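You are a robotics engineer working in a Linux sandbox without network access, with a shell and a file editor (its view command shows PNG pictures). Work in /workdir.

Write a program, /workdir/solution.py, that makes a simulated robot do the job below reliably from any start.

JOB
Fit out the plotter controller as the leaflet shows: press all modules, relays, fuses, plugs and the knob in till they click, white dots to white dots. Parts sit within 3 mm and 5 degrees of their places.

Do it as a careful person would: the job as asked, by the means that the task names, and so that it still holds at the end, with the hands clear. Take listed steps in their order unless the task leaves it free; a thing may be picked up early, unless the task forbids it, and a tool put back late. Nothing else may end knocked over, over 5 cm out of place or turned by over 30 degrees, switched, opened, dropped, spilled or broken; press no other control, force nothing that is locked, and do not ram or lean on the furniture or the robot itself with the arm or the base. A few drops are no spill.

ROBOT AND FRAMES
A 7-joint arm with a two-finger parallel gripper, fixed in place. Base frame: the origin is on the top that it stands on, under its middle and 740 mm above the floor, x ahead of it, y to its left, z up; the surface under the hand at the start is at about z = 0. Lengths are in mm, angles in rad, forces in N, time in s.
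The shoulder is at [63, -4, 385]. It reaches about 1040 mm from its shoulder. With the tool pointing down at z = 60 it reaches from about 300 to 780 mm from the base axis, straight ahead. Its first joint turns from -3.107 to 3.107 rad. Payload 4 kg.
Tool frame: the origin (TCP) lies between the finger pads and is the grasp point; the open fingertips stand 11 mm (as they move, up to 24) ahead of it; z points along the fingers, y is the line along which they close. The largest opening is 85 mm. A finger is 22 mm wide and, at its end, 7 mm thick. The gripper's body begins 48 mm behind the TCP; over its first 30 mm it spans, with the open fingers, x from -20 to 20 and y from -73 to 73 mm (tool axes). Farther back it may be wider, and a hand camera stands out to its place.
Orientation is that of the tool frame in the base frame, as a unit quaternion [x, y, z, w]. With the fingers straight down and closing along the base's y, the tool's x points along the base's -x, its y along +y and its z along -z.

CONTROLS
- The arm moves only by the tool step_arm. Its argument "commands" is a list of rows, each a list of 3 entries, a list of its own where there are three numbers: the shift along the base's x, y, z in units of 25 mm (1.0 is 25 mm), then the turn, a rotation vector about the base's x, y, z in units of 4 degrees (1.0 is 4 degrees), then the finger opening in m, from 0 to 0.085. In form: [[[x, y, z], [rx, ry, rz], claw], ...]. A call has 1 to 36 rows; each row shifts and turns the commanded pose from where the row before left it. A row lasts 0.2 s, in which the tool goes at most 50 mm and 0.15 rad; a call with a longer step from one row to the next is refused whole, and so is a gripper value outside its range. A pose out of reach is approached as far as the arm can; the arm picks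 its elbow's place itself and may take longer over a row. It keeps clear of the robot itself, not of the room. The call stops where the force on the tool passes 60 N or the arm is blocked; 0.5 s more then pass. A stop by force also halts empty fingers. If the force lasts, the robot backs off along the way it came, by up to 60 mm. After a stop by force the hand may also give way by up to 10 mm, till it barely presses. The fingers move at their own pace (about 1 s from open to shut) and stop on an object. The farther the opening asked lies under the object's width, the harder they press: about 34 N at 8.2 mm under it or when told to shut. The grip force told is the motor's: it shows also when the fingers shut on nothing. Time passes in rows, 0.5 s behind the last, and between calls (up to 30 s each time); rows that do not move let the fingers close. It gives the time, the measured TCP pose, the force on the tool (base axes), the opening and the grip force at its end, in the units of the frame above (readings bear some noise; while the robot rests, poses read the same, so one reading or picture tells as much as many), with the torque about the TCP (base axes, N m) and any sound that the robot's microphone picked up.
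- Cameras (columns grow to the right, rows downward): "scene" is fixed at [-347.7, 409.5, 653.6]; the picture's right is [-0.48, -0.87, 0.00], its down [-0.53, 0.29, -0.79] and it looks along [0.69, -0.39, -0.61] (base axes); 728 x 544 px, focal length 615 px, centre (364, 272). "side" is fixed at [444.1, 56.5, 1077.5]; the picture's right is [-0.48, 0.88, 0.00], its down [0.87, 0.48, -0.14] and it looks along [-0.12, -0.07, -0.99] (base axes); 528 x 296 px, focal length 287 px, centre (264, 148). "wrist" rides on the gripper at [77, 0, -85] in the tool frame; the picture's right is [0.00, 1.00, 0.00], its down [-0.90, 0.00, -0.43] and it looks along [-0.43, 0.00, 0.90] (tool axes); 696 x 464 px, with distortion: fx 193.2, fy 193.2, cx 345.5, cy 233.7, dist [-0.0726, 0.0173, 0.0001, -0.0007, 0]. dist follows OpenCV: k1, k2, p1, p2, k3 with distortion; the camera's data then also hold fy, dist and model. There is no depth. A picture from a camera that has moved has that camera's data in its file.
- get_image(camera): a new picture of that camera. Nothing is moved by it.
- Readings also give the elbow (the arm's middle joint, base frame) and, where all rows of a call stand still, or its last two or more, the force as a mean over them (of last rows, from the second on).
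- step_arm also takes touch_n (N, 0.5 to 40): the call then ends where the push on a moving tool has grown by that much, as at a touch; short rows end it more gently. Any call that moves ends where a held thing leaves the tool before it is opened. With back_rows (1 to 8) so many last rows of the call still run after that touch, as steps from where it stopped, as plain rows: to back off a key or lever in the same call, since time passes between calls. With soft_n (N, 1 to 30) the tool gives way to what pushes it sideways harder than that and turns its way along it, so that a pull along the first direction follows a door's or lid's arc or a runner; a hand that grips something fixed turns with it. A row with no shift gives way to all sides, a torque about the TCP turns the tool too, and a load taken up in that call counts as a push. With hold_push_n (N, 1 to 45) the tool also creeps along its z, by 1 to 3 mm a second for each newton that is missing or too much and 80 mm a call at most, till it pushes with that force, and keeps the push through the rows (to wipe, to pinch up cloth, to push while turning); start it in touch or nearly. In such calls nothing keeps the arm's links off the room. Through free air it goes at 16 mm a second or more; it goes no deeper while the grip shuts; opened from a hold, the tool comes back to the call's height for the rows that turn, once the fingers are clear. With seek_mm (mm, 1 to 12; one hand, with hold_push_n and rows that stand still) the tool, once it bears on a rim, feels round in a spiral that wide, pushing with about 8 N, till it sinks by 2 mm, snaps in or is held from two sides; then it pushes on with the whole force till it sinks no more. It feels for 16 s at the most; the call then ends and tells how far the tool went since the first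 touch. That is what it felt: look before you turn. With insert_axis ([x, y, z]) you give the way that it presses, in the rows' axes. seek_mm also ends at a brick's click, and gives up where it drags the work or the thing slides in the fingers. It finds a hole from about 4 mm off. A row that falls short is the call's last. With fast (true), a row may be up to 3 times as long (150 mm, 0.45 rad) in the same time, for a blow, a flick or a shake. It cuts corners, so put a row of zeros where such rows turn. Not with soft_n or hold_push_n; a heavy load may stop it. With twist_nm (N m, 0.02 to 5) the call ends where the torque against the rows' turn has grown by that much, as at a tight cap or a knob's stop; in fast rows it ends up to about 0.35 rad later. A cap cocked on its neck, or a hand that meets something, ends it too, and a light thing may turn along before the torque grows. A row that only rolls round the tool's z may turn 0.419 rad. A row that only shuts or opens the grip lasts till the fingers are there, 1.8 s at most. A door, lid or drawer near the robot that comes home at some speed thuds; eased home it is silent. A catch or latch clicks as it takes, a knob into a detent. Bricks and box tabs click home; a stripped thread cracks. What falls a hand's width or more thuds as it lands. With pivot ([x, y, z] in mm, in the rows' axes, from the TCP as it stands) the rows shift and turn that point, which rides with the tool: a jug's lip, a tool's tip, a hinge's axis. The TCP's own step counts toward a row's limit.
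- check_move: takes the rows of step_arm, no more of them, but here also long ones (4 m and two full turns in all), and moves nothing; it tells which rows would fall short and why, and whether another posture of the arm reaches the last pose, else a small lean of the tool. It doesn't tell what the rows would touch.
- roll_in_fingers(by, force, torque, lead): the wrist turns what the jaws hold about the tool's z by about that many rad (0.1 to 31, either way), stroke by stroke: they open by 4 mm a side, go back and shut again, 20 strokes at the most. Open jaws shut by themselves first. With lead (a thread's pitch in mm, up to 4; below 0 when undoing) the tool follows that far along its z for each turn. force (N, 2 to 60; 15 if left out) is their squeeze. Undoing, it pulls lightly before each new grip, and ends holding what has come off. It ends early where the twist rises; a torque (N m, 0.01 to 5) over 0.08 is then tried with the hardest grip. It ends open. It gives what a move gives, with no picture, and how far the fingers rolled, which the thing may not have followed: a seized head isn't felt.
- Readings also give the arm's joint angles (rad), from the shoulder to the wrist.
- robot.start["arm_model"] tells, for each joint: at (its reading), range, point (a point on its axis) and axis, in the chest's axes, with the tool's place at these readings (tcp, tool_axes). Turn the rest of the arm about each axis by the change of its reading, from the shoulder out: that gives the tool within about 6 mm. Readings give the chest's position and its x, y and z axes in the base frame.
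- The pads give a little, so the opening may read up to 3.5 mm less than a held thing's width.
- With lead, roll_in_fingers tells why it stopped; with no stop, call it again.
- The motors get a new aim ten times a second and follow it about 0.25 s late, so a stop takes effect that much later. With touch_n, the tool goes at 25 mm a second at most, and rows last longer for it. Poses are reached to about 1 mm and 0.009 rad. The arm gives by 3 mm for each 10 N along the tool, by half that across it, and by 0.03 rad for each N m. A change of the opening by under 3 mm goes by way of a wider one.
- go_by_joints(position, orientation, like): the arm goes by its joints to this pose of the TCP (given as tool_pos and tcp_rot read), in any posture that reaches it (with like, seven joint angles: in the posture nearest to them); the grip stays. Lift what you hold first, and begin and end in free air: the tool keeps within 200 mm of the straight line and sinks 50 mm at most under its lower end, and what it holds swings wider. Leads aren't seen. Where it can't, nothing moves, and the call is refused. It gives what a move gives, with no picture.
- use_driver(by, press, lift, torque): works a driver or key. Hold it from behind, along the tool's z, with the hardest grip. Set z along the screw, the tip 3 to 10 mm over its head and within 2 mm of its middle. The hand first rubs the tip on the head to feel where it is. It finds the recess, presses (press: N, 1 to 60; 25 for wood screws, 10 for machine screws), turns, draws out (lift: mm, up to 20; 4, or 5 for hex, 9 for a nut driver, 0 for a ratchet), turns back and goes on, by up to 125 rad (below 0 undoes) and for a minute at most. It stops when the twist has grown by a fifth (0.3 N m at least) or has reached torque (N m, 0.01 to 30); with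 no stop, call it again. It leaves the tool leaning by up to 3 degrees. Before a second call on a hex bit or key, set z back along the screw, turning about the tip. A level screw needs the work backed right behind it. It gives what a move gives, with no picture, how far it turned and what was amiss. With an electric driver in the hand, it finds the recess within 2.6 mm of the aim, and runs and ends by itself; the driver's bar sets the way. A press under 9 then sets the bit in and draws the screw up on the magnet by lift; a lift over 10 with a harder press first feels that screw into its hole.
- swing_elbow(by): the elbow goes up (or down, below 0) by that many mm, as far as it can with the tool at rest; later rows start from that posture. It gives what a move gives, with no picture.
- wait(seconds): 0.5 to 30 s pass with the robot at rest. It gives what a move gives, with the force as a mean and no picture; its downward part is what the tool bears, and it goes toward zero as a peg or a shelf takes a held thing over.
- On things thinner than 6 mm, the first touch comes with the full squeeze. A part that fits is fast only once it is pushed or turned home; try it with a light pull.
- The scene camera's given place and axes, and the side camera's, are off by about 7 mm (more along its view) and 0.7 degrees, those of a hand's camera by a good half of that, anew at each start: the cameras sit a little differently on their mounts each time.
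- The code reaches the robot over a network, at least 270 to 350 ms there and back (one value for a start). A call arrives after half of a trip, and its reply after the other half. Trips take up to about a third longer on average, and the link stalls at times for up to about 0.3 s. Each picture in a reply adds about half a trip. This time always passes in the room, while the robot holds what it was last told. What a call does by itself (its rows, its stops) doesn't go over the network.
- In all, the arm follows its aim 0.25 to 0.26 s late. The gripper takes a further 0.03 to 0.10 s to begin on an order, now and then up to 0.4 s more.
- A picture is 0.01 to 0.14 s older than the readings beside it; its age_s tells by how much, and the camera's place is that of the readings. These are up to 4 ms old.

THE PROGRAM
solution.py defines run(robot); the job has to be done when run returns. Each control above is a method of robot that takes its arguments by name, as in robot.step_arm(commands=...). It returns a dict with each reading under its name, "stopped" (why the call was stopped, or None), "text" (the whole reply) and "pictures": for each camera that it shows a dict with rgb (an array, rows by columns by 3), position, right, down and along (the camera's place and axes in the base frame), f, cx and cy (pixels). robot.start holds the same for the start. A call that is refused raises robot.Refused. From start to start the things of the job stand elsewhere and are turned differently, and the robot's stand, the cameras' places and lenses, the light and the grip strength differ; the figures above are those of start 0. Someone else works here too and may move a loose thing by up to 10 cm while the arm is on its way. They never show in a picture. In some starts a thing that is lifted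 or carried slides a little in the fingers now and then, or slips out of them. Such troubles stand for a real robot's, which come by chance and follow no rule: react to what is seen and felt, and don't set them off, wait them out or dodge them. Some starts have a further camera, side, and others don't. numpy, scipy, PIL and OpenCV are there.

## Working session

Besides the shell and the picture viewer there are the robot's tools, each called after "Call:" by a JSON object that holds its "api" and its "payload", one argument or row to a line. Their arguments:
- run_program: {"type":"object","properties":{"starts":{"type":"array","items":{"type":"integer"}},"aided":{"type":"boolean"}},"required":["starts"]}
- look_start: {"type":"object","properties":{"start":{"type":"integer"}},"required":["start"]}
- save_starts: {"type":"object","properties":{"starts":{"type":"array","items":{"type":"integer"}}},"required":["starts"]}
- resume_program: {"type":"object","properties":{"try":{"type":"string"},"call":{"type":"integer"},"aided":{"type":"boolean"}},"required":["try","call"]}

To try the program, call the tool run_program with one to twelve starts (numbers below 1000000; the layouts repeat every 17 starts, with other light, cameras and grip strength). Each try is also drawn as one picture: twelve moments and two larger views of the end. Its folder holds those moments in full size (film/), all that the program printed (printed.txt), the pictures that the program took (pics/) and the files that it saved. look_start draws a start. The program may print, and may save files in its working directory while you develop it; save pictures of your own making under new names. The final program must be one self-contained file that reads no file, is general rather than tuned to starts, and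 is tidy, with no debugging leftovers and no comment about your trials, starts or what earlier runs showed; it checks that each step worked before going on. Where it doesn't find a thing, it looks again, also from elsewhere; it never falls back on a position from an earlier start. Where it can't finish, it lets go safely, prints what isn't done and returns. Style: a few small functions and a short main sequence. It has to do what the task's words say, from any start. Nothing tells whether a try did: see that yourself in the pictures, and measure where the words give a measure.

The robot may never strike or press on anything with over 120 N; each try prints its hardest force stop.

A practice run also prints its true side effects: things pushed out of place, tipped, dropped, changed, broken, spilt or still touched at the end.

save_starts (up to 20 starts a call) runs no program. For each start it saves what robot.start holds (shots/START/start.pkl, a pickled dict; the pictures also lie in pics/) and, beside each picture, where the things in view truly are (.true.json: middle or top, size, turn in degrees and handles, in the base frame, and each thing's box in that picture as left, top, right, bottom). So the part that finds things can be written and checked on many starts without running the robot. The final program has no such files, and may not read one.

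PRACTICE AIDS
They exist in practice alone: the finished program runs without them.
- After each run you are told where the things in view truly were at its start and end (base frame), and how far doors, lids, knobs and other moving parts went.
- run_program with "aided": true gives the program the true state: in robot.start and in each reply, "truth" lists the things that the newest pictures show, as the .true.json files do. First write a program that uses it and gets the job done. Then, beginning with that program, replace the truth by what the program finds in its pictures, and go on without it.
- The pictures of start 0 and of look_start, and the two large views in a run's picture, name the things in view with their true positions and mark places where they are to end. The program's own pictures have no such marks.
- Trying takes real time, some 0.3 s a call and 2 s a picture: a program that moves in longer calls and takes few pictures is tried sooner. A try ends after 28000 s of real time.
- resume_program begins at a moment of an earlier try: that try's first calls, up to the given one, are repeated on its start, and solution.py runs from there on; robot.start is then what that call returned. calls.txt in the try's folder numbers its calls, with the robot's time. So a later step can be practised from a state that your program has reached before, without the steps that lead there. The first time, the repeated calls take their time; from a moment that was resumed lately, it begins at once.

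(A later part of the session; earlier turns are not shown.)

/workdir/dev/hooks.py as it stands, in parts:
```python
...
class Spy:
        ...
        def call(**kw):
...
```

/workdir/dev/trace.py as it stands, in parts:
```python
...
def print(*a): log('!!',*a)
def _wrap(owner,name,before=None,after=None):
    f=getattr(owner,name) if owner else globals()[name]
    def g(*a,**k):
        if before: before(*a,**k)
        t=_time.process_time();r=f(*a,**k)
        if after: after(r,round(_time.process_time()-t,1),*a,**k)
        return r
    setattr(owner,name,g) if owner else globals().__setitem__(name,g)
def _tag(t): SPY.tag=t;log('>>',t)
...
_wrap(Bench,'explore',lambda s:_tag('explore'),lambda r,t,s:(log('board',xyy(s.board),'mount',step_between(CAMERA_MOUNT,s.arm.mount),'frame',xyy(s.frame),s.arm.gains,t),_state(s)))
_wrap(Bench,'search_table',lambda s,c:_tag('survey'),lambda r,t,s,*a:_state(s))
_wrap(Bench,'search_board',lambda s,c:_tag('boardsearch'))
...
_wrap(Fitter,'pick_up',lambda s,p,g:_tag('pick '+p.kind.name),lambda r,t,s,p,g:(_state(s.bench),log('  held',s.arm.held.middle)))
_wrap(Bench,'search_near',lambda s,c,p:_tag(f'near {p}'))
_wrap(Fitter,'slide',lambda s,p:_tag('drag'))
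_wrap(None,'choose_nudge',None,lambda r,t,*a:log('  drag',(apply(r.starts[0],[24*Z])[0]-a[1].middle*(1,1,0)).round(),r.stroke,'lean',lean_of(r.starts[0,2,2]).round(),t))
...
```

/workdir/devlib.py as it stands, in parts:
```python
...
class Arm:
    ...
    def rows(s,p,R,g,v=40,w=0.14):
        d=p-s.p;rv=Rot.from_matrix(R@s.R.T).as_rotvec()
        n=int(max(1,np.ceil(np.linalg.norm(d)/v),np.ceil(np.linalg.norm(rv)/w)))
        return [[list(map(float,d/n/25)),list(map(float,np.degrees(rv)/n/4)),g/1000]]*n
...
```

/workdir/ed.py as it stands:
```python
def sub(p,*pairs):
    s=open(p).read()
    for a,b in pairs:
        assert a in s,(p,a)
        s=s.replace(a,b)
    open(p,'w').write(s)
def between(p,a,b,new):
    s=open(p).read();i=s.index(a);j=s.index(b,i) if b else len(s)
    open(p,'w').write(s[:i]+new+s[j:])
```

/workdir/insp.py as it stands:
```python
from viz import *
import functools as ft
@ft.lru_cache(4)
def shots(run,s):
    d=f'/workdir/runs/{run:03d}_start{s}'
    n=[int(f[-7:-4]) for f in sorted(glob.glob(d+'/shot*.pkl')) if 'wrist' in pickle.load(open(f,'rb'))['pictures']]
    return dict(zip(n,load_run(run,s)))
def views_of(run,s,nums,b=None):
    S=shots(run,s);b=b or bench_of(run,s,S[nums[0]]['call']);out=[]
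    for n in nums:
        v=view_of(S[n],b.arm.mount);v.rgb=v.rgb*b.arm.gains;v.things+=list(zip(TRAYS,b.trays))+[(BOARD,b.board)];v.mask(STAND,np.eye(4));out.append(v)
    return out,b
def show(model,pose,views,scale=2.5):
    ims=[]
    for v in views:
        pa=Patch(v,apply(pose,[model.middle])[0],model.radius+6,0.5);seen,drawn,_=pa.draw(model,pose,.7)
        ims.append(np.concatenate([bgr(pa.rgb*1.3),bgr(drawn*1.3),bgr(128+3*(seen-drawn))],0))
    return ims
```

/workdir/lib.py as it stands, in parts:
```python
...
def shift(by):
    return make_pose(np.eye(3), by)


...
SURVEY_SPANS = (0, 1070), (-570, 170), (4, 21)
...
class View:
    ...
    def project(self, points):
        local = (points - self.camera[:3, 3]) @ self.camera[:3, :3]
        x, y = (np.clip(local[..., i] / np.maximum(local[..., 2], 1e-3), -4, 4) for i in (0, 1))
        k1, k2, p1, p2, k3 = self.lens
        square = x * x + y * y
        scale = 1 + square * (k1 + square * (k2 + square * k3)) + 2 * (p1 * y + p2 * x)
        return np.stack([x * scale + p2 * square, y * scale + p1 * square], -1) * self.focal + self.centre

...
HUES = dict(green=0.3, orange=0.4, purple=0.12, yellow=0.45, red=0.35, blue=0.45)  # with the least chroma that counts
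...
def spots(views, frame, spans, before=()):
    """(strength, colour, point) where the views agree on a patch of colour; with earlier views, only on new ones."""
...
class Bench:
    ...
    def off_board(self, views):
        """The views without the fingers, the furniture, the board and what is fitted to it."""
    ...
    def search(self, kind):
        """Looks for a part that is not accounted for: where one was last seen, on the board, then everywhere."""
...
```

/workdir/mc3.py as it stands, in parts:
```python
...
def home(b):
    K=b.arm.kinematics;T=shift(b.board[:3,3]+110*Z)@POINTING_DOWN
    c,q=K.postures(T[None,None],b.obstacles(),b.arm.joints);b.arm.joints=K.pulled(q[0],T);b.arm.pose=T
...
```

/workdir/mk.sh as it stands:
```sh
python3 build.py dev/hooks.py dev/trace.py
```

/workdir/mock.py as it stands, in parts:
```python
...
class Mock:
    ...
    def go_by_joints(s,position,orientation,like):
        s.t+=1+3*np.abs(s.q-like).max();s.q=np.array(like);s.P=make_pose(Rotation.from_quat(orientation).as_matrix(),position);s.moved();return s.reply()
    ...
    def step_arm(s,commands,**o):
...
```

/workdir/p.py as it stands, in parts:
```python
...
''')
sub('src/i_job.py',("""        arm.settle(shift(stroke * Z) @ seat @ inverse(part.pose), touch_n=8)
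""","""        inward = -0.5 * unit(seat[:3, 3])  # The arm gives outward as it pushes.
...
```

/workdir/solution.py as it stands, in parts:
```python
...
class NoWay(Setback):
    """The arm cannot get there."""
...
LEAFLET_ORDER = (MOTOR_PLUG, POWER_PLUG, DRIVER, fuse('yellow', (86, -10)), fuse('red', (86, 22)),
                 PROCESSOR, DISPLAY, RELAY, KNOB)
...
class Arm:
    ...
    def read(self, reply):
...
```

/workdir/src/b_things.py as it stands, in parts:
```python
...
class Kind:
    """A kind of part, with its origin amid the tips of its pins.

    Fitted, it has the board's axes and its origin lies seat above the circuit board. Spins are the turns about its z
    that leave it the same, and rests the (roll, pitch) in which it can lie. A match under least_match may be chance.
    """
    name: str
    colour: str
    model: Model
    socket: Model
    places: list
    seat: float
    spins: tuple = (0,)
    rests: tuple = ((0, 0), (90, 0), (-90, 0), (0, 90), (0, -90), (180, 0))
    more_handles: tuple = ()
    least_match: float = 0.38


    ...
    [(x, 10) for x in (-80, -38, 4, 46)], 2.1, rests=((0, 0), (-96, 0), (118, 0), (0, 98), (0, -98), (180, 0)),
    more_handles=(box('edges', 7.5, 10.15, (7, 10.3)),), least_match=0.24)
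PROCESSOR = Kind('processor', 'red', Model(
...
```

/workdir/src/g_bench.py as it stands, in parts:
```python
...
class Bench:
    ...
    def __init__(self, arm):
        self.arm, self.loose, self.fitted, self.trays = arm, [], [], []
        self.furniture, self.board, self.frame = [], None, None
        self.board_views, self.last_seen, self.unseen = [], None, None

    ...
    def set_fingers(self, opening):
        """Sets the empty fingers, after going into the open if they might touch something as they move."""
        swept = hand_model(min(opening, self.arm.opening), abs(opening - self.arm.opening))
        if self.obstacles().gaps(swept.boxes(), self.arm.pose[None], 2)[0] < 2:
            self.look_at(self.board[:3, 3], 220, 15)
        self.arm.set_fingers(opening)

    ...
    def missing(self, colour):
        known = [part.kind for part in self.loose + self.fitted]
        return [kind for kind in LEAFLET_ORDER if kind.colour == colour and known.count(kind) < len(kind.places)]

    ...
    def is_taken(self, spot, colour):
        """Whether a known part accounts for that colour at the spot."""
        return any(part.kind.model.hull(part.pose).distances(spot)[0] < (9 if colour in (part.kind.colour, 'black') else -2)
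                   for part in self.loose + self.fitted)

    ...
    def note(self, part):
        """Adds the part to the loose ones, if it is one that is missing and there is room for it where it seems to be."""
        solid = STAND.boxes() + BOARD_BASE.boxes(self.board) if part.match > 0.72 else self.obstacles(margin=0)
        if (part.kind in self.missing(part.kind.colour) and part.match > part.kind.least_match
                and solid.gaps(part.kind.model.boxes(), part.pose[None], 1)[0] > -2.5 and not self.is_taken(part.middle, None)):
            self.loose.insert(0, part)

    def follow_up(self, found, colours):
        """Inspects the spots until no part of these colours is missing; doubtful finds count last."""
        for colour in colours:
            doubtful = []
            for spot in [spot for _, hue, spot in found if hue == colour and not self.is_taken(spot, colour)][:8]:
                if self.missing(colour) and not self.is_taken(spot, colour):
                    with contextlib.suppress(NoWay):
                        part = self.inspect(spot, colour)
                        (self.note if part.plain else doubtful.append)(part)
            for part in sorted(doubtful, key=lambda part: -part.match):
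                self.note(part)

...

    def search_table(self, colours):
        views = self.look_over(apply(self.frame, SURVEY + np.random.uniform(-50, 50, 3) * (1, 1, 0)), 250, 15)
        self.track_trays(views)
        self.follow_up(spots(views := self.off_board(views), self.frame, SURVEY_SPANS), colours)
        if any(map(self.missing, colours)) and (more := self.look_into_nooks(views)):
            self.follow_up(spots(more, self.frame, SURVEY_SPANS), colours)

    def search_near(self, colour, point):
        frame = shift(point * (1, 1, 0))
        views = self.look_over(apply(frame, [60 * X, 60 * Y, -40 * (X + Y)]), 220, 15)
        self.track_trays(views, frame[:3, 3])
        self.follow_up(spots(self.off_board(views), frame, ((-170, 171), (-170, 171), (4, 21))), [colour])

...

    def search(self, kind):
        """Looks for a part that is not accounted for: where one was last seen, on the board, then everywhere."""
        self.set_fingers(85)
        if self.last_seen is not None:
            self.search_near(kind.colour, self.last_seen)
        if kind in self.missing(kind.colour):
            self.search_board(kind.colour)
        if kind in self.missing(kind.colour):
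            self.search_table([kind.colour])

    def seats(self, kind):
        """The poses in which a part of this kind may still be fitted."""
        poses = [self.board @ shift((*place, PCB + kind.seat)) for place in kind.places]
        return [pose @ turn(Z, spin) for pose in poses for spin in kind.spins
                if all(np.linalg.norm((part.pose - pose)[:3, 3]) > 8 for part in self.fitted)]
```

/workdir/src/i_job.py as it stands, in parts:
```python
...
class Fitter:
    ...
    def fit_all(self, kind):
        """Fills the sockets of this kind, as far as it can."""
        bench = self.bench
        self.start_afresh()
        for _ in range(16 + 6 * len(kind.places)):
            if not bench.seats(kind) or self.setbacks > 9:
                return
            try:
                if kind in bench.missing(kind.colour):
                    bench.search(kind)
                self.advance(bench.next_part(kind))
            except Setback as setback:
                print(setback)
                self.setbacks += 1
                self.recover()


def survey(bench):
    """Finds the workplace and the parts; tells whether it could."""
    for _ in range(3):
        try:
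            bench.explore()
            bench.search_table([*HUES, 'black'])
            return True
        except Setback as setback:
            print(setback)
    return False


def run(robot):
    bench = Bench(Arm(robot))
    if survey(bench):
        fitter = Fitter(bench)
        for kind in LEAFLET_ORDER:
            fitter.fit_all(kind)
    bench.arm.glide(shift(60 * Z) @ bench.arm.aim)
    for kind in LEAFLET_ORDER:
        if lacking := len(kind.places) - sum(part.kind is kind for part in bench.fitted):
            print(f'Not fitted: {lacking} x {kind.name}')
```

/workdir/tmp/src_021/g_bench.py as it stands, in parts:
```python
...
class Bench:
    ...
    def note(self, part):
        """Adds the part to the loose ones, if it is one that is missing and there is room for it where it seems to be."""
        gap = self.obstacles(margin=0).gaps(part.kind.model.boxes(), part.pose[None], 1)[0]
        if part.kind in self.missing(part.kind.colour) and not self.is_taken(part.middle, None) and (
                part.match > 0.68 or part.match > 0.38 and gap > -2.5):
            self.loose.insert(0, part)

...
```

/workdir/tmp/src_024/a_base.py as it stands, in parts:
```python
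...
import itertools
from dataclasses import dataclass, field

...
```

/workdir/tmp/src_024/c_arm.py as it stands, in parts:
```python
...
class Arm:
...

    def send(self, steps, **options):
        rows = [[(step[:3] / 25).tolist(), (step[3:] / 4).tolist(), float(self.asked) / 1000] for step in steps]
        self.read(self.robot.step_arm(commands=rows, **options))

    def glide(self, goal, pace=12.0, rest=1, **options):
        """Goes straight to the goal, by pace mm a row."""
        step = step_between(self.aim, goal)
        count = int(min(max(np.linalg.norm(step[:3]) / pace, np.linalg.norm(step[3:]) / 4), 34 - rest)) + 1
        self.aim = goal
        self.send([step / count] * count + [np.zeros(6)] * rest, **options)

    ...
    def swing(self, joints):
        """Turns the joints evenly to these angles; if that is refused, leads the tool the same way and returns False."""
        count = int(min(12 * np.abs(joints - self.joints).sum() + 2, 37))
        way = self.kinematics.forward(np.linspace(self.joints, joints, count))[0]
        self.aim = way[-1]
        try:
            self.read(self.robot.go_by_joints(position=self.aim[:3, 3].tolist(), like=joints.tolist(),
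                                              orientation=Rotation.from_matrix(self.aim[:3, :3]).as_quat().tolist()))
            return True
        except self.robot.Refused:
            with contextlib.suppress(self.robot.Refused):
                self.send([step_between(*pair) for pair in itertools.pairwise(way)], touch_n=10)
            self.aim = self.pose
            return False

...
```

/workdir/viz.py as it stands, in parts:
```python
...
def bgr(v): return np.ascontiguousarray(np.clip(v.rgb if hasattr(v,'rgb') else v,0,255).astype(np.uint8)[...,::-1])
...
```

```bash
cd /workdir && grep -v '^    #' runs/024_start2013/log.txt | cut -c1-130 | grep -v 'confirm\|held\|marks\|>> p\|grasp True.*array\|trays' | awk '/inspect black/{f=1} f' | head -120; grep -a '== display\|== knob' runs/023_start2006/log.txt
```

```text
>> inspect black [235.   8.   4.]
  rec 3 display [226.3  16.3  13.7] yaw 142.0 up [0. 1. 0.] m 0.09 lead 1.5 6.4 
  rec 3 knob [236.1   8.3   8. ] yaw 18.5 up [ 0. -0.  1.] m 0.48 lead 2.5 3.3 
  rec 4 knob [236.6  10.3   9.1] yaw 89.3 up [0. 1. 0.] m 0.47 lead 0.2 3.8 
  rec 5 knob [236.2  10.5   7.2] yaw -7.4 up [-0.16  0.26  0.95] m 0.48 lead 2.1 4.7 
>> inspect black [244. 312.  12.]
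  rec 3 display [251.9 320.5  -0.4] yaw -81.4 up [-0.43 -0.84  0.32] m 0.14 lead 3.7 6.7 
  rec 3 knob [241.8 306.6   8. ] yaw -3.5 up [0. 0. 1.] m 0.80 lead 50.6 3.1 
>> inspect black [313.  16.  12.]
  rec 3 display [319.4   9.4   5.4] yaw -70.8 up [-0.46  0.86 -0.21] m 0.29 lead 2.7 5.9 
  rec 3 knob [309.7  15.3   4.2] yaw -18.6 up [0.06 0.03 1.  ] m 0.62 lead 6.7 3.1 
>> inspect black [ 111. -106.   20.]
  rec 3 display [113.8 -85.3  -3.1] yaw 89.3 up [0.04 0.16 0.99] m 0.36 lead 0.7 4.8 
  rec 3 knob [102.8 -90.2  18.1] yaw 39.8 up [0. 1. 0.] m 0.31 lead 0.0 2.4 
  rec 4 display [108.8 -69.4   8. ] yaw -3.9 up [-0.  0. -1.] m 0.39 lead 0.1 6.5 
  rec 5 display [109.3 -71.1   8. ] yaw -0.3 up [ 0.  0. -1.] m 0.37 lead 1.3 7.7 
>> inspect black [313. -50.  12.]
  rec 3 display [309.1 -57.    0.5] yaw -87.4 up [-0.07 -0.99  0.13] m 0.55 lead 0.9 5.6 
  rec 3 knob [311.5 -53.3   3.6] yaw 96.7 up [-0.16  0.95  0.26] m 0.43 lead 5.8 2.5 
  rec 4 display [313.1 -63.6   4.9] yaw -93.4 up [-0.17  0.98 -0.01] m 0.39 lead 0.1 7.8 
  rec 5 display [309.3 -58.    3.2] yaw 78.6 up [-0.08  0.27 -0.96] m -0.26 lead 0.0 9.7 
>> inspect black [ 313. -112.   12.]
  rec 3 display [ 311.8 -114.2    3. ] yaw 80.7 up [ 0.65 -0.76  0.03] m 0.60 lead 0.9 6.8 
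  rec 3 knob [ 309.5 -111.9    8.1] yaw -6.2 up [ 0.  0. -1.] m 0.55 lead 0.9 2.8 
  rec 4 display [ 312.5 -117.4   13.7] yaw 86.5 up [-0. -1.  0.] m 0.35 lead 0.0 7.7 
  rec 5 display [ 312.2 -108.8    3.6] yaw -102.3 up [ 0.16 -0.02 -0.99] m 0.11 lead 1.9 9.2 
>> inspect black [483. 157.   4.]
  rec 3 display [477.4 160.1  -2. ] yaw -90.0 up [ 0.03 -1.   -0.06] m 0.44 lead 0.4 5.8 
  rec 3 knob [480.8 168.3  -4.4] yaw 87.0 up [-0.18  0.98  0.12] m 0.19 lead 2.4 2.7 
  rec 4 display [476.1 159.6  -1.8] yaw -89.4 up [ 0.05 -0.99 -0.14] m 0.44 lead 0.7 8.3 
  rec 5 display [461.3 154.9  11.8] yaw -98.3 up [ 0.1  -0.98  0.14] m 0.25 lead 1.0 10.8 
>> inspect black [233. -52.   4.]
  rec 3 display [247.8 -49.6   5.4] yaw -21.6 up [-0.23  0.97 -0.05] m 0.45 lead 0.9 6.0 
  rec 3 knob [236.1 -49.9   9.1] yaw 88.8 up [0. 1. 0.] m 0.55 lead 3.4 3.1 
  rec 4 knob [235.3 -49.9   9.1] yaw 89.2 up [0. 1. 0.] m 0.47 lead 2.3 4.3 
  rec 5 knob [235.9 -49.8   9.1] yaw 88.1 up [-0.  1.  0.] m 0.47 lead 0.8 4.9 
== motor plug [571.4 -84.3  11. ] yaw -148.4 up [-0. -0.  1.] m 0.83 lead 12.3
++ fitted motor plug
== motor plug [ 523.7 -203.    11. ] yaw -71.3 up [0. 0. 1.] m 0.85 lead 15.7
++ fitted motor plug
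== motor plug [ 346.1 -138.8   20. ] yaw -25.6 up [-0. -0.  1.] m 0.82 lead 12.6
++ fitted motor plug
== motor plug [261.1 -56.8  20. ] yaw 145.0 up [-0. -0.  1.] m 0.78 lead 9.3
++ fitted motor plug
== power plug [422.8 -50.4  20. ] yaw -149.8 up [ 0. -0.  1.] m 0.82 lead 10.5
++ fitted power plug
== driver [154.3 215.6  10.9] yaw 101.4 up [-0. -0.  1.] m 0.71 lead 17.3
++ fitted driver
== driver [227.8 575.5  19.9] yaw 147.7 up [-0.  0.  1.] m 0.72 lead 12.4
++ fitted driver
== driver [332.7 534.6  19.9] yaw 6.5 up [-0. -0.  1.] m 0.80 lead 14.6
++ fitted driver
== driver [178.2 303.3  10.9] yaw -42.5 up [-0.  0.  1.] m 0.64 lead 12.2
++ fitted driver
== yellow fuse [ 357.4 -229.9    2.4] yaw 26.1 up [0. 1. 0.] m 0.78 lead 4.0
  grasp True 2 None 0.6
  grasp False 11 ('18.8', array([-0., -1.,  0.]), array([-0.  , -0.7 , 12.65])) 0.1
== yellow fuse [387.7 237.4  46.3] yaw -90.0 up [0. 1. 0.] m 1.00 lead 9.0
++ fitted yellow fuse
== red fuse [ 230.  -128.6   11.4] yaw 73.0 up [-0.  1.  0.] m 0.75 lead 8.7
  grasp True 2 None 0.6
  grasp False 11 ('18.8', array([-0.  , -0.97, -0.26]), array([0.  , 1.55, 6.85])) 0.2
== red fuse [380.8 192.6  46.3] yaw 180.0 up [0. 1. 0.] m 1.00 lead 9.0
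++ fitted red fuse
== processor [168.6 359.5  13.4] yaw -167.0 up [-0.26  0.04  0.97] m 0.73 lead 37.0
++ fitted processor
>> near [168.58 359.46  13.37]
>> inspect black [285. 263.  12.]
  rec 3 display [298.5 272.9   8. ] yaw 82.7 up [ 0.  0. -1.] m 0.44 lead 0.3 6.6 
  rec 3 knob [297.  268.    9.1] yaw 131.1 up [0. 1. 0.] m 0.11 lead 1.9 3.7 
  rec 4 display [300.7 285.8   8. ] yaw -93.5 up [-0.  0.  1.] m 0.49 lead 3.1 9.4 
  rec 5 display [292.2 274.2  11. ] yaw -94.8 up [-0.08 -0.99 -0.06] m 0.44 lead 1.6 11.5 
>> inspect black [289. 313.  12.]
  rec 3 display [294.  298.1  13.7] yaw -103.5 up [-0.  1.  0.] m 0.45 lead 0.3 6.3 
  rec 3 knob [294.9 292.5   9.1] yaw -13.9 up [-0.  1.  0.] m 0.21 lead 1.3 3.2 
  rec 4 display [290.8 293.1  13.7] yaw -90.1 up [ 0. -1.  0.] m 0.33 lead 0.5 8.4 
  rec 5 display [292.2 300.2  13.7] yaw -101.9 up [-0. -1.  0.] m 0.29 lead 6.0 11.0 
>> inspect black [291. 345.  20.]
  rec 3 display [276.  345.4   0.7] yaw 178.3 up [-0.08 -0.93 -0.37] m 0.45 lead 1.9 6.1 
  rec 3 knob [301.2 337.3   2.3] yaw 1.5 up [-0.12  0.98 -0.13] m 0.24 lead 9.1 3.2 
  rec 4 display [268.  331.8   2. ] yaw 0.5 up [-0.02  0.23  0.97] m 0.35 lead 0.4 8.3 
  rec 5 display [266.3 330.9   8. ] yaw -179.6 up [-0.  0. -1.] m 0.37 lead 0.7 10.2 
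>> inspect black [187. 529.   4.]
  rec 3 display [182.  525.1   9. ] yaw 94.2 up [ 0.21 -0.92 -0.33] m 0.39 lead 1.4 6.4 
  rec 3 knob [190.6 551.3  -4.8] yaw -107.7 up [-0.11  0.95 -0.3 ] m 0.69 lead 26.2 3.1 
>> inspect black [281. 207.  12.]
  rec 3 display [285.6 219.3  13.7] yaw -99.5 up [-0. -1.  0.] m 0.31 lead 1.6 6.5 
  rec 3 knob [294.3 208.6   8.1] yaw -9.9 up [-0. -0.  1.] m -0.13 lead 3.7 3.4 
  rec 4 display [286.6 203.6  11. ] yaw -98.9 up [ 0.1  -0.99  0.01] m 0.38 lead 0.8 8.4 
  rec 5 display [285.6 198.2  12. ] yaw -101.6 up [ 0.13 -0.99  0.04] m 0.29 lead 0.6 11.2 
>> inspect black [339. 349.  20.]
  rec 3 display [335.  331.6   8. ] yaw 178.3 up [-0.  0. -1.] m 0.42 lead 1.0 7.2 
  rec 3 knob [327.2 337.1   9.1] yaw -0.1 up [-0.  1.  0.] m 0.07 lead 3.5 3.5 
  rec 4 display [323.  323.9   4.4] yaw 71.1 up [ 0.22  0.11 -0.97] m 0.40 lead 0.0 9.9 
  rec 5 display [327.1 312.2  13.7] yaw -2.4 up [ 0. -1.  0.] m 0.44 lead 3.4 11.5 
>> inspect black [183. 449.  20.]
  rec 3 display [177.6 469.8  -0.2] yaw 89.4 up [-0.01  0.97  0.25] m 0.59 lead 0.8 6.3 
  rec 3 knob [190.8 488.7   0. ] yaw 17.0 up [0.21 0.66 0.72] m -0.03 lead 12.7 3.3 
  rec 4 display [182.1 465.9   6.2] yaw 87.2 up [-0.12 -0.95 -0.29] m 0.55 lead 1.3 8.0 
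  rec 5 display [178.6 455.9   0.3] yaw -91.8 up [ 0.03 -0.93  0.37] m 0.48 lead 2.6 10.2 
>> boardsearch
>> inspect black [476. 211.  44.]
  rec 3 display [476.8 207.5  19.8] yaw -0.2 up [ 1. -0.  0.] m 0.26 lead 1.1 6.6 
  rec 3 knob [455.1 229.3   9.1] yaw 57.6 up [-0.  1.  0.] m -0.06 lead 10.9 3.1 
>> inspect black [462. 182.  44.]
  rec 3 display [469.6 182.8  13.7] yaw 91.6 up [-0. -1.  0.] m 0.46 lead 3.9 6.4 
  rec 3 knob [449.2 180.7   9.1] yaw 89.5 up [0. 1. 0.] m 0.12 lead 2.4 3.2 
  rec 4 display [470.  182.8  13.7] yaw 91.1 up [ 0. -1.  0.] m 0.43 lead 0.6 7.9 
  rec 5 display [477.8 187.3   2.3] yaw -90.0 up [-0.01 -1.    0.04] m 0.50 lead 0.9 8.9 
>> survey
>> inspect black [407. 515.   4.]
  rec 3 display [418.  509.4  17. ] yaw -26.6 up [0. 0. 1.] m 0.83 lead 14.7 5.8 
  rec 3 knob [414.  513.5  18.1] yaw -28.1 up [-0.  1.  0.] m 0.51 lead 11.3 2.7 
== display [418.  509.4  17. ] yaw -26.6 up [0. 0. 1.] m 0.83 lead 14.7
++ fitted display
== relay [ 269.7 -250.3   10.9] yaw -150.0 up [ 0. -0.  1.] m 0.76 lead 24.9
++ fitted relay
== relay [345.1 -90.6  19.9] yaw 156.8 up [-0. -0.  1.] m 0.81 lead 19.2
++ fitted relay
== knob [241.8 306.6   8. ] yaw -3.5 up [0. 0. 1.] m 0.80 lead 50.6
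== display [ 54.2 306.8  13.4] yaw 4.5 up [ 0.14 -0.38  0.91] m 0.71 lead 6.6
== display [ 54.  306.6  13. ] yaw 2.6 up [ 0.14 -0.34  0.93] m 0.76 lead 16.1
== display [ 447.  -284.8    8. ] yaw -120.0 up [0. 0. 1.] m 1.00 lead 9.0
== knob [131.2 241.2  17. ] yaw -0.0 up [0. 0. 1.] m 0.90 lead 40.6
```

```bash
cd /workdir && export OMP_NUM_THREADS=1 && cat > tmp/a.py <<'E'
import sys;sys.path.insert(0,'/workdir')
from insp import *
import re
nums=[int(l.split()[2]) for l in open('runs/024_start2013/log.txt') if re.search('shot.*survey',l)]
P=np.array([418,509.4,17.]);rows=[]
for k in range(0,len(nums),8):
    V,b=views_of(24,2013,nums[k:k+8]);M=b.off_board(V)
    sp=[(round(float(s),2),p.round().tolist()) for s,h,p in spots(M,b.frame,SURVEY_SPANS) if h=='black'];print(sp[:22])
    r=[]
    for v,m in zip(V,M):
        im=bgr(v).copy();im[m.free==0]=im[m.free==0]*(1,.6,1);u=v.project(P[None])[0]
        r.append(cv2.resize(cv2.getRectSubPix(im,(100,100),tuple(map(float,np.clip(u,0,[695,463])))),(160,160)))
    rows.append(np.concatenate(r+[r[0]*0]*(8-len(r)),1))
cv2.imwrite('tmp/a.png',np.concatenate(rows))
E
python3 tmp/a.py
```

```text
[(0.41, [349.0, -97.0, 12.0]), (0.36, [335.0, 533.0, 4.0]), (0.35, [235.0, 8.0, 4.0]), (0.34, [174.0, 364.0, 4.0]), (0.32, [244.0, 312.0, 12.0]), (0.31, [313.0, 16.0, 12.0]), (0.3, [353.0, -145.0, 12.0]), (0.29, [111.0, -106.0, 20.0]), (0.26, [431.0, -55.0, 4.0]), (0.25, [235.0, 578.0, 4.0]), (0.24, [313.0, -50.0, 12.0]), (0.21, [263.0, -60.0, 12.0]), (0.19, [313.0, -112.0, 12.0]), (0.19, [575.0, -93.0, 4.0]), (0.17, [483.0, 157.0, 4.0]), (0.16, [278.0, -254.0, 4.0]), (0.13, [233.0, -52.0, 4.0]), (0.12, [385.0, 21.0, 12.0]), (0.11, [178.0, 304.0, 4.0]), (0.1, [-13.0, 147.0, 20.0]), (0.09, [486.0, 275.0, 4.0]), (0.08, [433.0, 519.0, 12.0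])]
[(0.72, [242.0, 306.0, 12.0]), (0.55, [351.0, -95.0, 12.0]), (0.54, [407.0, 515.0, 4.0]), (0.54, [427.0, 503.0, 20.0]), (0.35, [237.0, -50.0, 12.0]), (0.31, [313.0, -50.0, 12.0]), (0.26, [313.0, -112.0, 12.0]), (0.22, [111.0, -106.0, 20.0]), (0.21, [235.0, 10.0, 20.0]), (0.21, [499.0, 617.0, 4.0]), (0.17, [276.0, -256.0, 4.0]), (0.17, [404.0, 315.0, 20.0]), (0.16, [449.0, 141.0, 20.0]), (0.15, [486.0, 253.0, 4.0]), (0.14, [431.0, 617.0, 4.0]), (0.14, [-34.0, 181.0, 4.0]), (0.14, [447.0, 107.0, 20.0]), (0.14, [319.0, 22.0, 20.0]), (0.13, [101.0, 100.0, 4.0]), (0.13, [486.0, 205.0, 4.0]), (0.12, [385.0, 23.0, 12.0]), (0.12, [294.0, 316.0, 20.0])]
```

View /workdir/tmp/a.png

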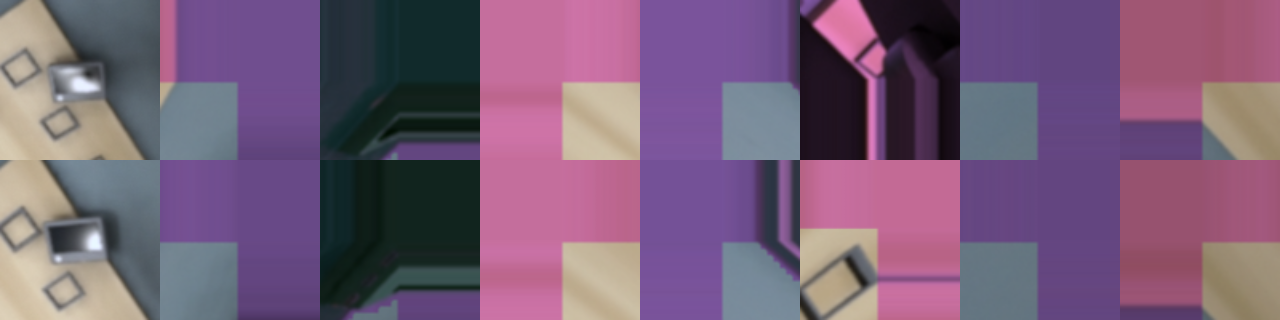

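```bash
cd /workdir && export OMP_NUM_THREADS=1 && cat > tmp/e.py <<'E'
import sys;sys.path.insert(0,'/workdir')
from ed import *
sub('src/g_bench.py',
("self.board_views, self.last_seen, self.unseen = [], None, None","self.board_views, self.last_seen, self.unseen = [], arm.pose[:3, 3], None"),
("""    def follow_up(self, found, colours):
        \"\"\"Inspects the spots until""","""    def follow_up(self, found, colours, most=6):
        \"\"\"Inspects the strongest spots until"""),
("not self.is_taken(spot, colour)][:8]:","not self.is_taken(spot, colour)][:most]:"),
("def search_table(self, colours):","def search_table(self, *colours):"),
("self.frame, SURVEY_SPANS), colours)\n        if any","self.frame, SURVEY_SPANS), colours, 14)\n        if any"),
("""    def search_near(self, colour, point):
        frame = shift(point * (1, 1, 0))
""","""    def search_near(self, colour):
        frame = shift(self.last_seen * (1, 1, 0))
"""))
between('src/g_bench.py',"    def search(self, kind):","    def seats(",'''    def search(self, kind, backward):
        """Looks for a part that is not accounted for: where one was last seen, on the board, then everywhere."""
        for look in (self.search_near, self.search_board, self.search_table)[::-1 if backward else 1]:
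            if kind in self.missing(kind.colour):
                self.set_fingers(85)
                look(kind.colour)

''')
sub('src/i_job.py',("""                if kind in bench.missing(kind.colour):
                    bench.search(kind)
""","""                bench.search(kind, backward=self.setbacks % 4 == 3)
"""),("bench.search_table([*HUES, 'black'])","bench.search_table(*HUES, 'black')"))
sub('dev/trace.py',("lambda s,c:_tag('survey')","lambda s,*c:_tag('survey')"),("lambda s,c,p:_tag(f'near {p}')","lambda s,c:_tag(f'near {s.last_seen}')"),
("_wrap(Fitter,'slide'","_wrap(Bench,'look_into_nooks',lambda s,v:_tag('nooks'))\n_wrap(Fitter,'slide'"))
E
cat ed.py; python3 tmp/e.py; grep -n -A16 'def search(self' src/g_bench.py
```

```text
def sub(p,*pairs):
    s=open(p).read()
    for a,b in pairs:
        assert a in s,(p,a)
        s=s.replace(a,b)
    open(p,'w').write(s)
def between(p,a,b,new):
    s=open(p).read();i=s.index(a);j=s.index(b,i) if b else len(s)
    open(p,'w').write(s[:i]+new+s[j:])
238:    def search(self, kind, backward):
239-        """Looks for a part that is not accounted for: where one was last seen, on the board, then everywhere."""
240-        for look in (self.search_near, self.search_board, self.search_table)[::-1 if backward else 1]:
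241-            if kind in self.missing(kind.colour):
242-                self.set_fingers(85)
243-                look(kind.colour)
244-
245-    def seats(self, kind):
246-        """The poses in which a part of this kind may still be fitted."""
247-        poses = [self.board @ shift((*place, PCB + kind.seat)) for place in kind.places]
248-        return [pose @ turn(Z, spin) for pose in poses for spin in kind.spins
249-                if all(np.linalg.norm((part.pose - pose)[:3, 3]) > 8 for part in self.fitted)]
```

```bash
cd /workdir && sed -i 's/colours, most=6)/colours, most=8)/' src/g_bench.py && grep -h ' driver ' tmp/new0 tmp/new1 | awk '{split($5,a,">"); if (a[2]<0.6) print}'; echo; grep -h -v ' driver ' tmp/new0 tmp/new1 | grep -v -- '--' | python3 -c "
import sys,re
for l in sys.stdin:
    m=re.findall(r'>(-?[\d.]+)',l)
    if float(m[0])<.6: print(l,end='')"
```

```text
21 1012 34 driver 0.52>0.52 L 9>6 d 0.1 y -0 u 0.0
21 1015 156 driver 0.39>0.58 L 9>12 d 0.1 y 0 u 0.0
21 1016 98 driver 0.56>0.49 L 6>8 -- driver[445. 658.  10.]
23 2001 43 driver 0.46>0.57 L 10>13 d 0.1 y 0 u 0.0
22 1029 42 driver 0.26>0.25 L 1>1 -- driver[245. 740.  -0.]

24 2014 168 motor plug 0.25>0.58 L 2>1 d 0.2 y 2 u 0.0
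24 2014 207 motor plug 0.59>0.59 L 4>3 d 0.1 y 1 u 0.0
24 2014 132 motor plug 0.34>0.57 L 2>3 d 0.2 y 1 u 0.0
```

```bash
cd /workdir && cat > tmp/e.py <<'E'
import sys;sys.path.insert(0,'/workdir')
from ed import *
sub('src/b_things.py',(" A match under least_match may be chance.",""),("    least_match: float = 0.38\n",""),(", least_match=0.24",""))
sub('src/g_bench.py',("part.match > part.kind.least_match","part.match > 0.38"))
sub('src/a_base.py',("import dataclass, field","import dataclass"))
E
python3 tmp/e.py; python3 build.py; python3 -m pyflakes solution.py 2>&1 | head; python3 - <<'E'
import ast,re,collections
s=open('/workdir/solution.py').read();t=ast.parse(s)
names=collections.Counter(re.findall(r'[A-Za-z_]\w*',s))
for n in ast.walk(t):
    if isinstance(n,(ast.FunctionDef,ast.ClassDef)) and names[n.name]<2: print('unused',n.name)
    if isinstance(n,ast.Name) and isinstance(n.ctx,ast.Store) and names[n.id]<2: print('unused var',n.id)
    if isinstance(n,ast.alias) and names[n.asname or n.name]<2: print('unused import',n.name)
    if isinstance(n,ast.Attribute) and isinstance(n.ctx,ast.Store) and names[n.attr]<2: print('unused attr',n.attr)
L=sorted(((n.end_lineno-n.lineno+1,n.name) for n in ast.walk(t) if isinstance(n,ast.FunctionDef)),reverse=True);print(L[:8],len(L))
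print(collections.Counter(len(l)//10*10 for l in s.splitlines() if len(l)>=120))
print(re.findall(r'.*(?:truth|start \d|trial|open\(|debug).*',s))
E
timeout 500 sh mt.sh 13 8
```

```text
python3.13: No module named pyflakes
unused run
unused __add__
[(25, 'route'), (24, 'look_at'), (24, 'guesses'), (23, 'explore'), (22, 'pick_up'), (21, 'nudges'), (19, 'choose_grasp'), (19, 'cast')] 157
Counter({120: 46, 130: 17})
[]
8 robot time 1100 cpu 166 
start 8 fitted 16
```

```bash
cd /workdir && grep -v '^    #' tmp/mock13/log.txt | grep '^>> [nsb]\|^!!\|^++' | cut -c1-40 | uniq -c | tail -32; tail -2 tmp/mock13/log.txt | cut -c1-150; pkill -f mock.py
```

```text
      1 >> survey
      1 >> nooks
      4 ++ fitted motor plug
      1 >> near [218.99 191.96  20.01]
      1 >> boardsearch
      1 >> survey
      1 >> nooks
      1 !! no power plug was found
      1 >> near [239.9 -81.  197. ]
      1 >> boardsearch
      1 >> survey
      1 >> nooks
      1 !! no power plug was found
      1 >> near [479.2 786.6 106.9]
      1 >> boardsearch
      1 >> survey
      1 >> nooks
      1 !! no power plug was found
      1 >> survey
      1 >> nooks
    #422 go_b t990/485 dq 0.00 q [ 0.32  0.76 -0.    1.75  0.    0.63 -1.02]  -> [511.5, 150.7, 127.1] F [0.0, 0.0, 0.0] w 85.0 0.0 
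    #423 shot 148 nooks
```

```bash
cd /workdir && cat > tmp/e.py <<'E'
import sys;sys.path.insert(0,'/workdir')
from ed import *
sub('src/i_job.py',("""        for kind in LEAFLET_ORDER:
            fitter.fit_all(kind)
""","""        for kind in LEAFLET_ORDER * 2:  # The second round is for parts that others had hemmed in.
            fitter.fit_all(kind)
"""))
E
python3 tmp/e.py; timeout 560 sh mt.sh 2 15; python3 build.py; rm -rf tmp/src_025; cp -r src tmp/src_025; tail -30 solution.py
```

```text
15 robot time 1143 cpu 181 
start 15 fitted 16
MOCK: out of reach [-1.96 -4.84  0.37 -0.44  0.18 -0.  ]
MOCK: out of reach [-2.68 -6.63  0.21 -0.61  0.25 -0.  ]
2 robot time 1064 cpu 205 
start 2 fitted 16
                bench.search(kind, backward=self.setbacks % 4 == 3)
                self.advance(bench.next_part(kind))
            except Setback as setback:
                print(setback)
                self.setbacks += 1
                self.recover()


def survey(bench):
    """Finds the workplace and the parts; tells whether it could."""
    for _ in range(3):
        try:
            bench.explore()
            bench.search_table(*HUES, 'black')
            return True
        except Setback as setback:
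            print(setback)
    return False


def run(robot):
    bench = Bench(Arm(robot))
    if survey(bench):
        fitter = Fitter(bench)
        for kind in LEAFLET_ORDER * 2:  # The second round is for parts that others had hemmed in.
            fitter.fit_all(kind)
    bench.arm.glide(shift(60 * Z) @ bench.arm.aim)
    for kind in LEAFLET_ORDER:
        if lacking := len(kind.places) - sum(part.kind is kind for part in bench.fitted):
            print(f'Not fitted: {lacking} x {kind.name}')
```

```bash
cd /workdir && cat > tmp/e.py <<'E'
import sys;sys.path.insert(0,'/workdir')
from ed import *
sub('src/i_job.py',("# The second round is for parts that others had hemmed in.","# A second round takes up whatever is left over."),
("""    bench.arm.glide(shift(60 * Z) @ bench.arm.aim)
    for kind in LEAFLET_ORDER:
        if lacking := len(kind.places) - sum(part.kind is kind for part in bench.fitted):
            print(f'Not fitted: {lacking} x {kind.name}')
""","""    bench.arm.glide(shift(60 * Z) @ bench.arm.aim, touch_n=6)
    report(bench.fitted)
"""),
("def run(robot):","""def report(fitted):
    print(f'{len(fitted)} parts clicked home.')
    for kind in LEAFLET_ORDER:
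        if lacking := len(kind.places) - sum(part.kind is kind for part in fitted):
            print(f'Not fitted: {lacking} x {kind.name}')


def run(robot):"""))
sub('src/c_arm.py',("""    def send(self, steps, **options):
""","""    def call(self, control, **arguments):
        try:
            self.read(control(**arguments))
        except self.robot.Refused as refusal:
            self.aim = self.pose
            raise NoWay(refusal) from None

    def send(self, steps, **options):
"""),("self.read(self.robot.step_arm(commands=rows, **options))","self.call(self.robot.step_arm, commands=rows, **options)"),
("""            self.read(self.robot.go_by_joints(position=self.aim[:3, 3].tolist(), like=joints.tolist(),
                                              orientation=Rotation.from_matrix(self.aim[:3, :3]).as_quat().tolist()))
            return True
        except self.robot.Refused:
            with contextlib.suppress(self.robot.Refused):
""","""            self.call(self.robot.go_by_joints, position=self.aim[:3, 3].tolist(), like=joints.tolist(),
                      orientation=Rotation.from_matrix(self.aim[:3, :3]).as_quat().tolist())
            return True
        except NoWay:
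            with contextlib.suppress(NoWay):
"""))
E
python3 tmp/e.py; timeout 560 sh mt.sh 0 5; python3 build.py; rm -rf tmp/src_025; cp -r src tmp/src_025; grep -c . solution.py; md5sum solution.py
```

```text
5 robot time 1156 cpu 183 
start 5 fitted 16
      1 !! 16 parts clicked home.
MOCK: out of reach [-10.13   2.18   0.51   0.2    0.93  -0.  ]
MOCK: out of reach [-5.3   1.14  0.55  0.11  0.49 -0.  ]
MOCK: out of reach [-5.3   1.14  0.55  0.11  0.49 -0.  ]
MOCK: out of reach [-6.88  1.48  0.62  0.14  0.63 -0.  ]
MOCK: out of reach [-10.72   2.31   0.1    0.21   0.98  -0.  ]
0 robot time 1220 cpu 200 
start 0 fitted 16
      1 !! 16 parts clicked home.
1364
9bfe1175c6329dfaf79156e80b05b2ce  solution.py
```

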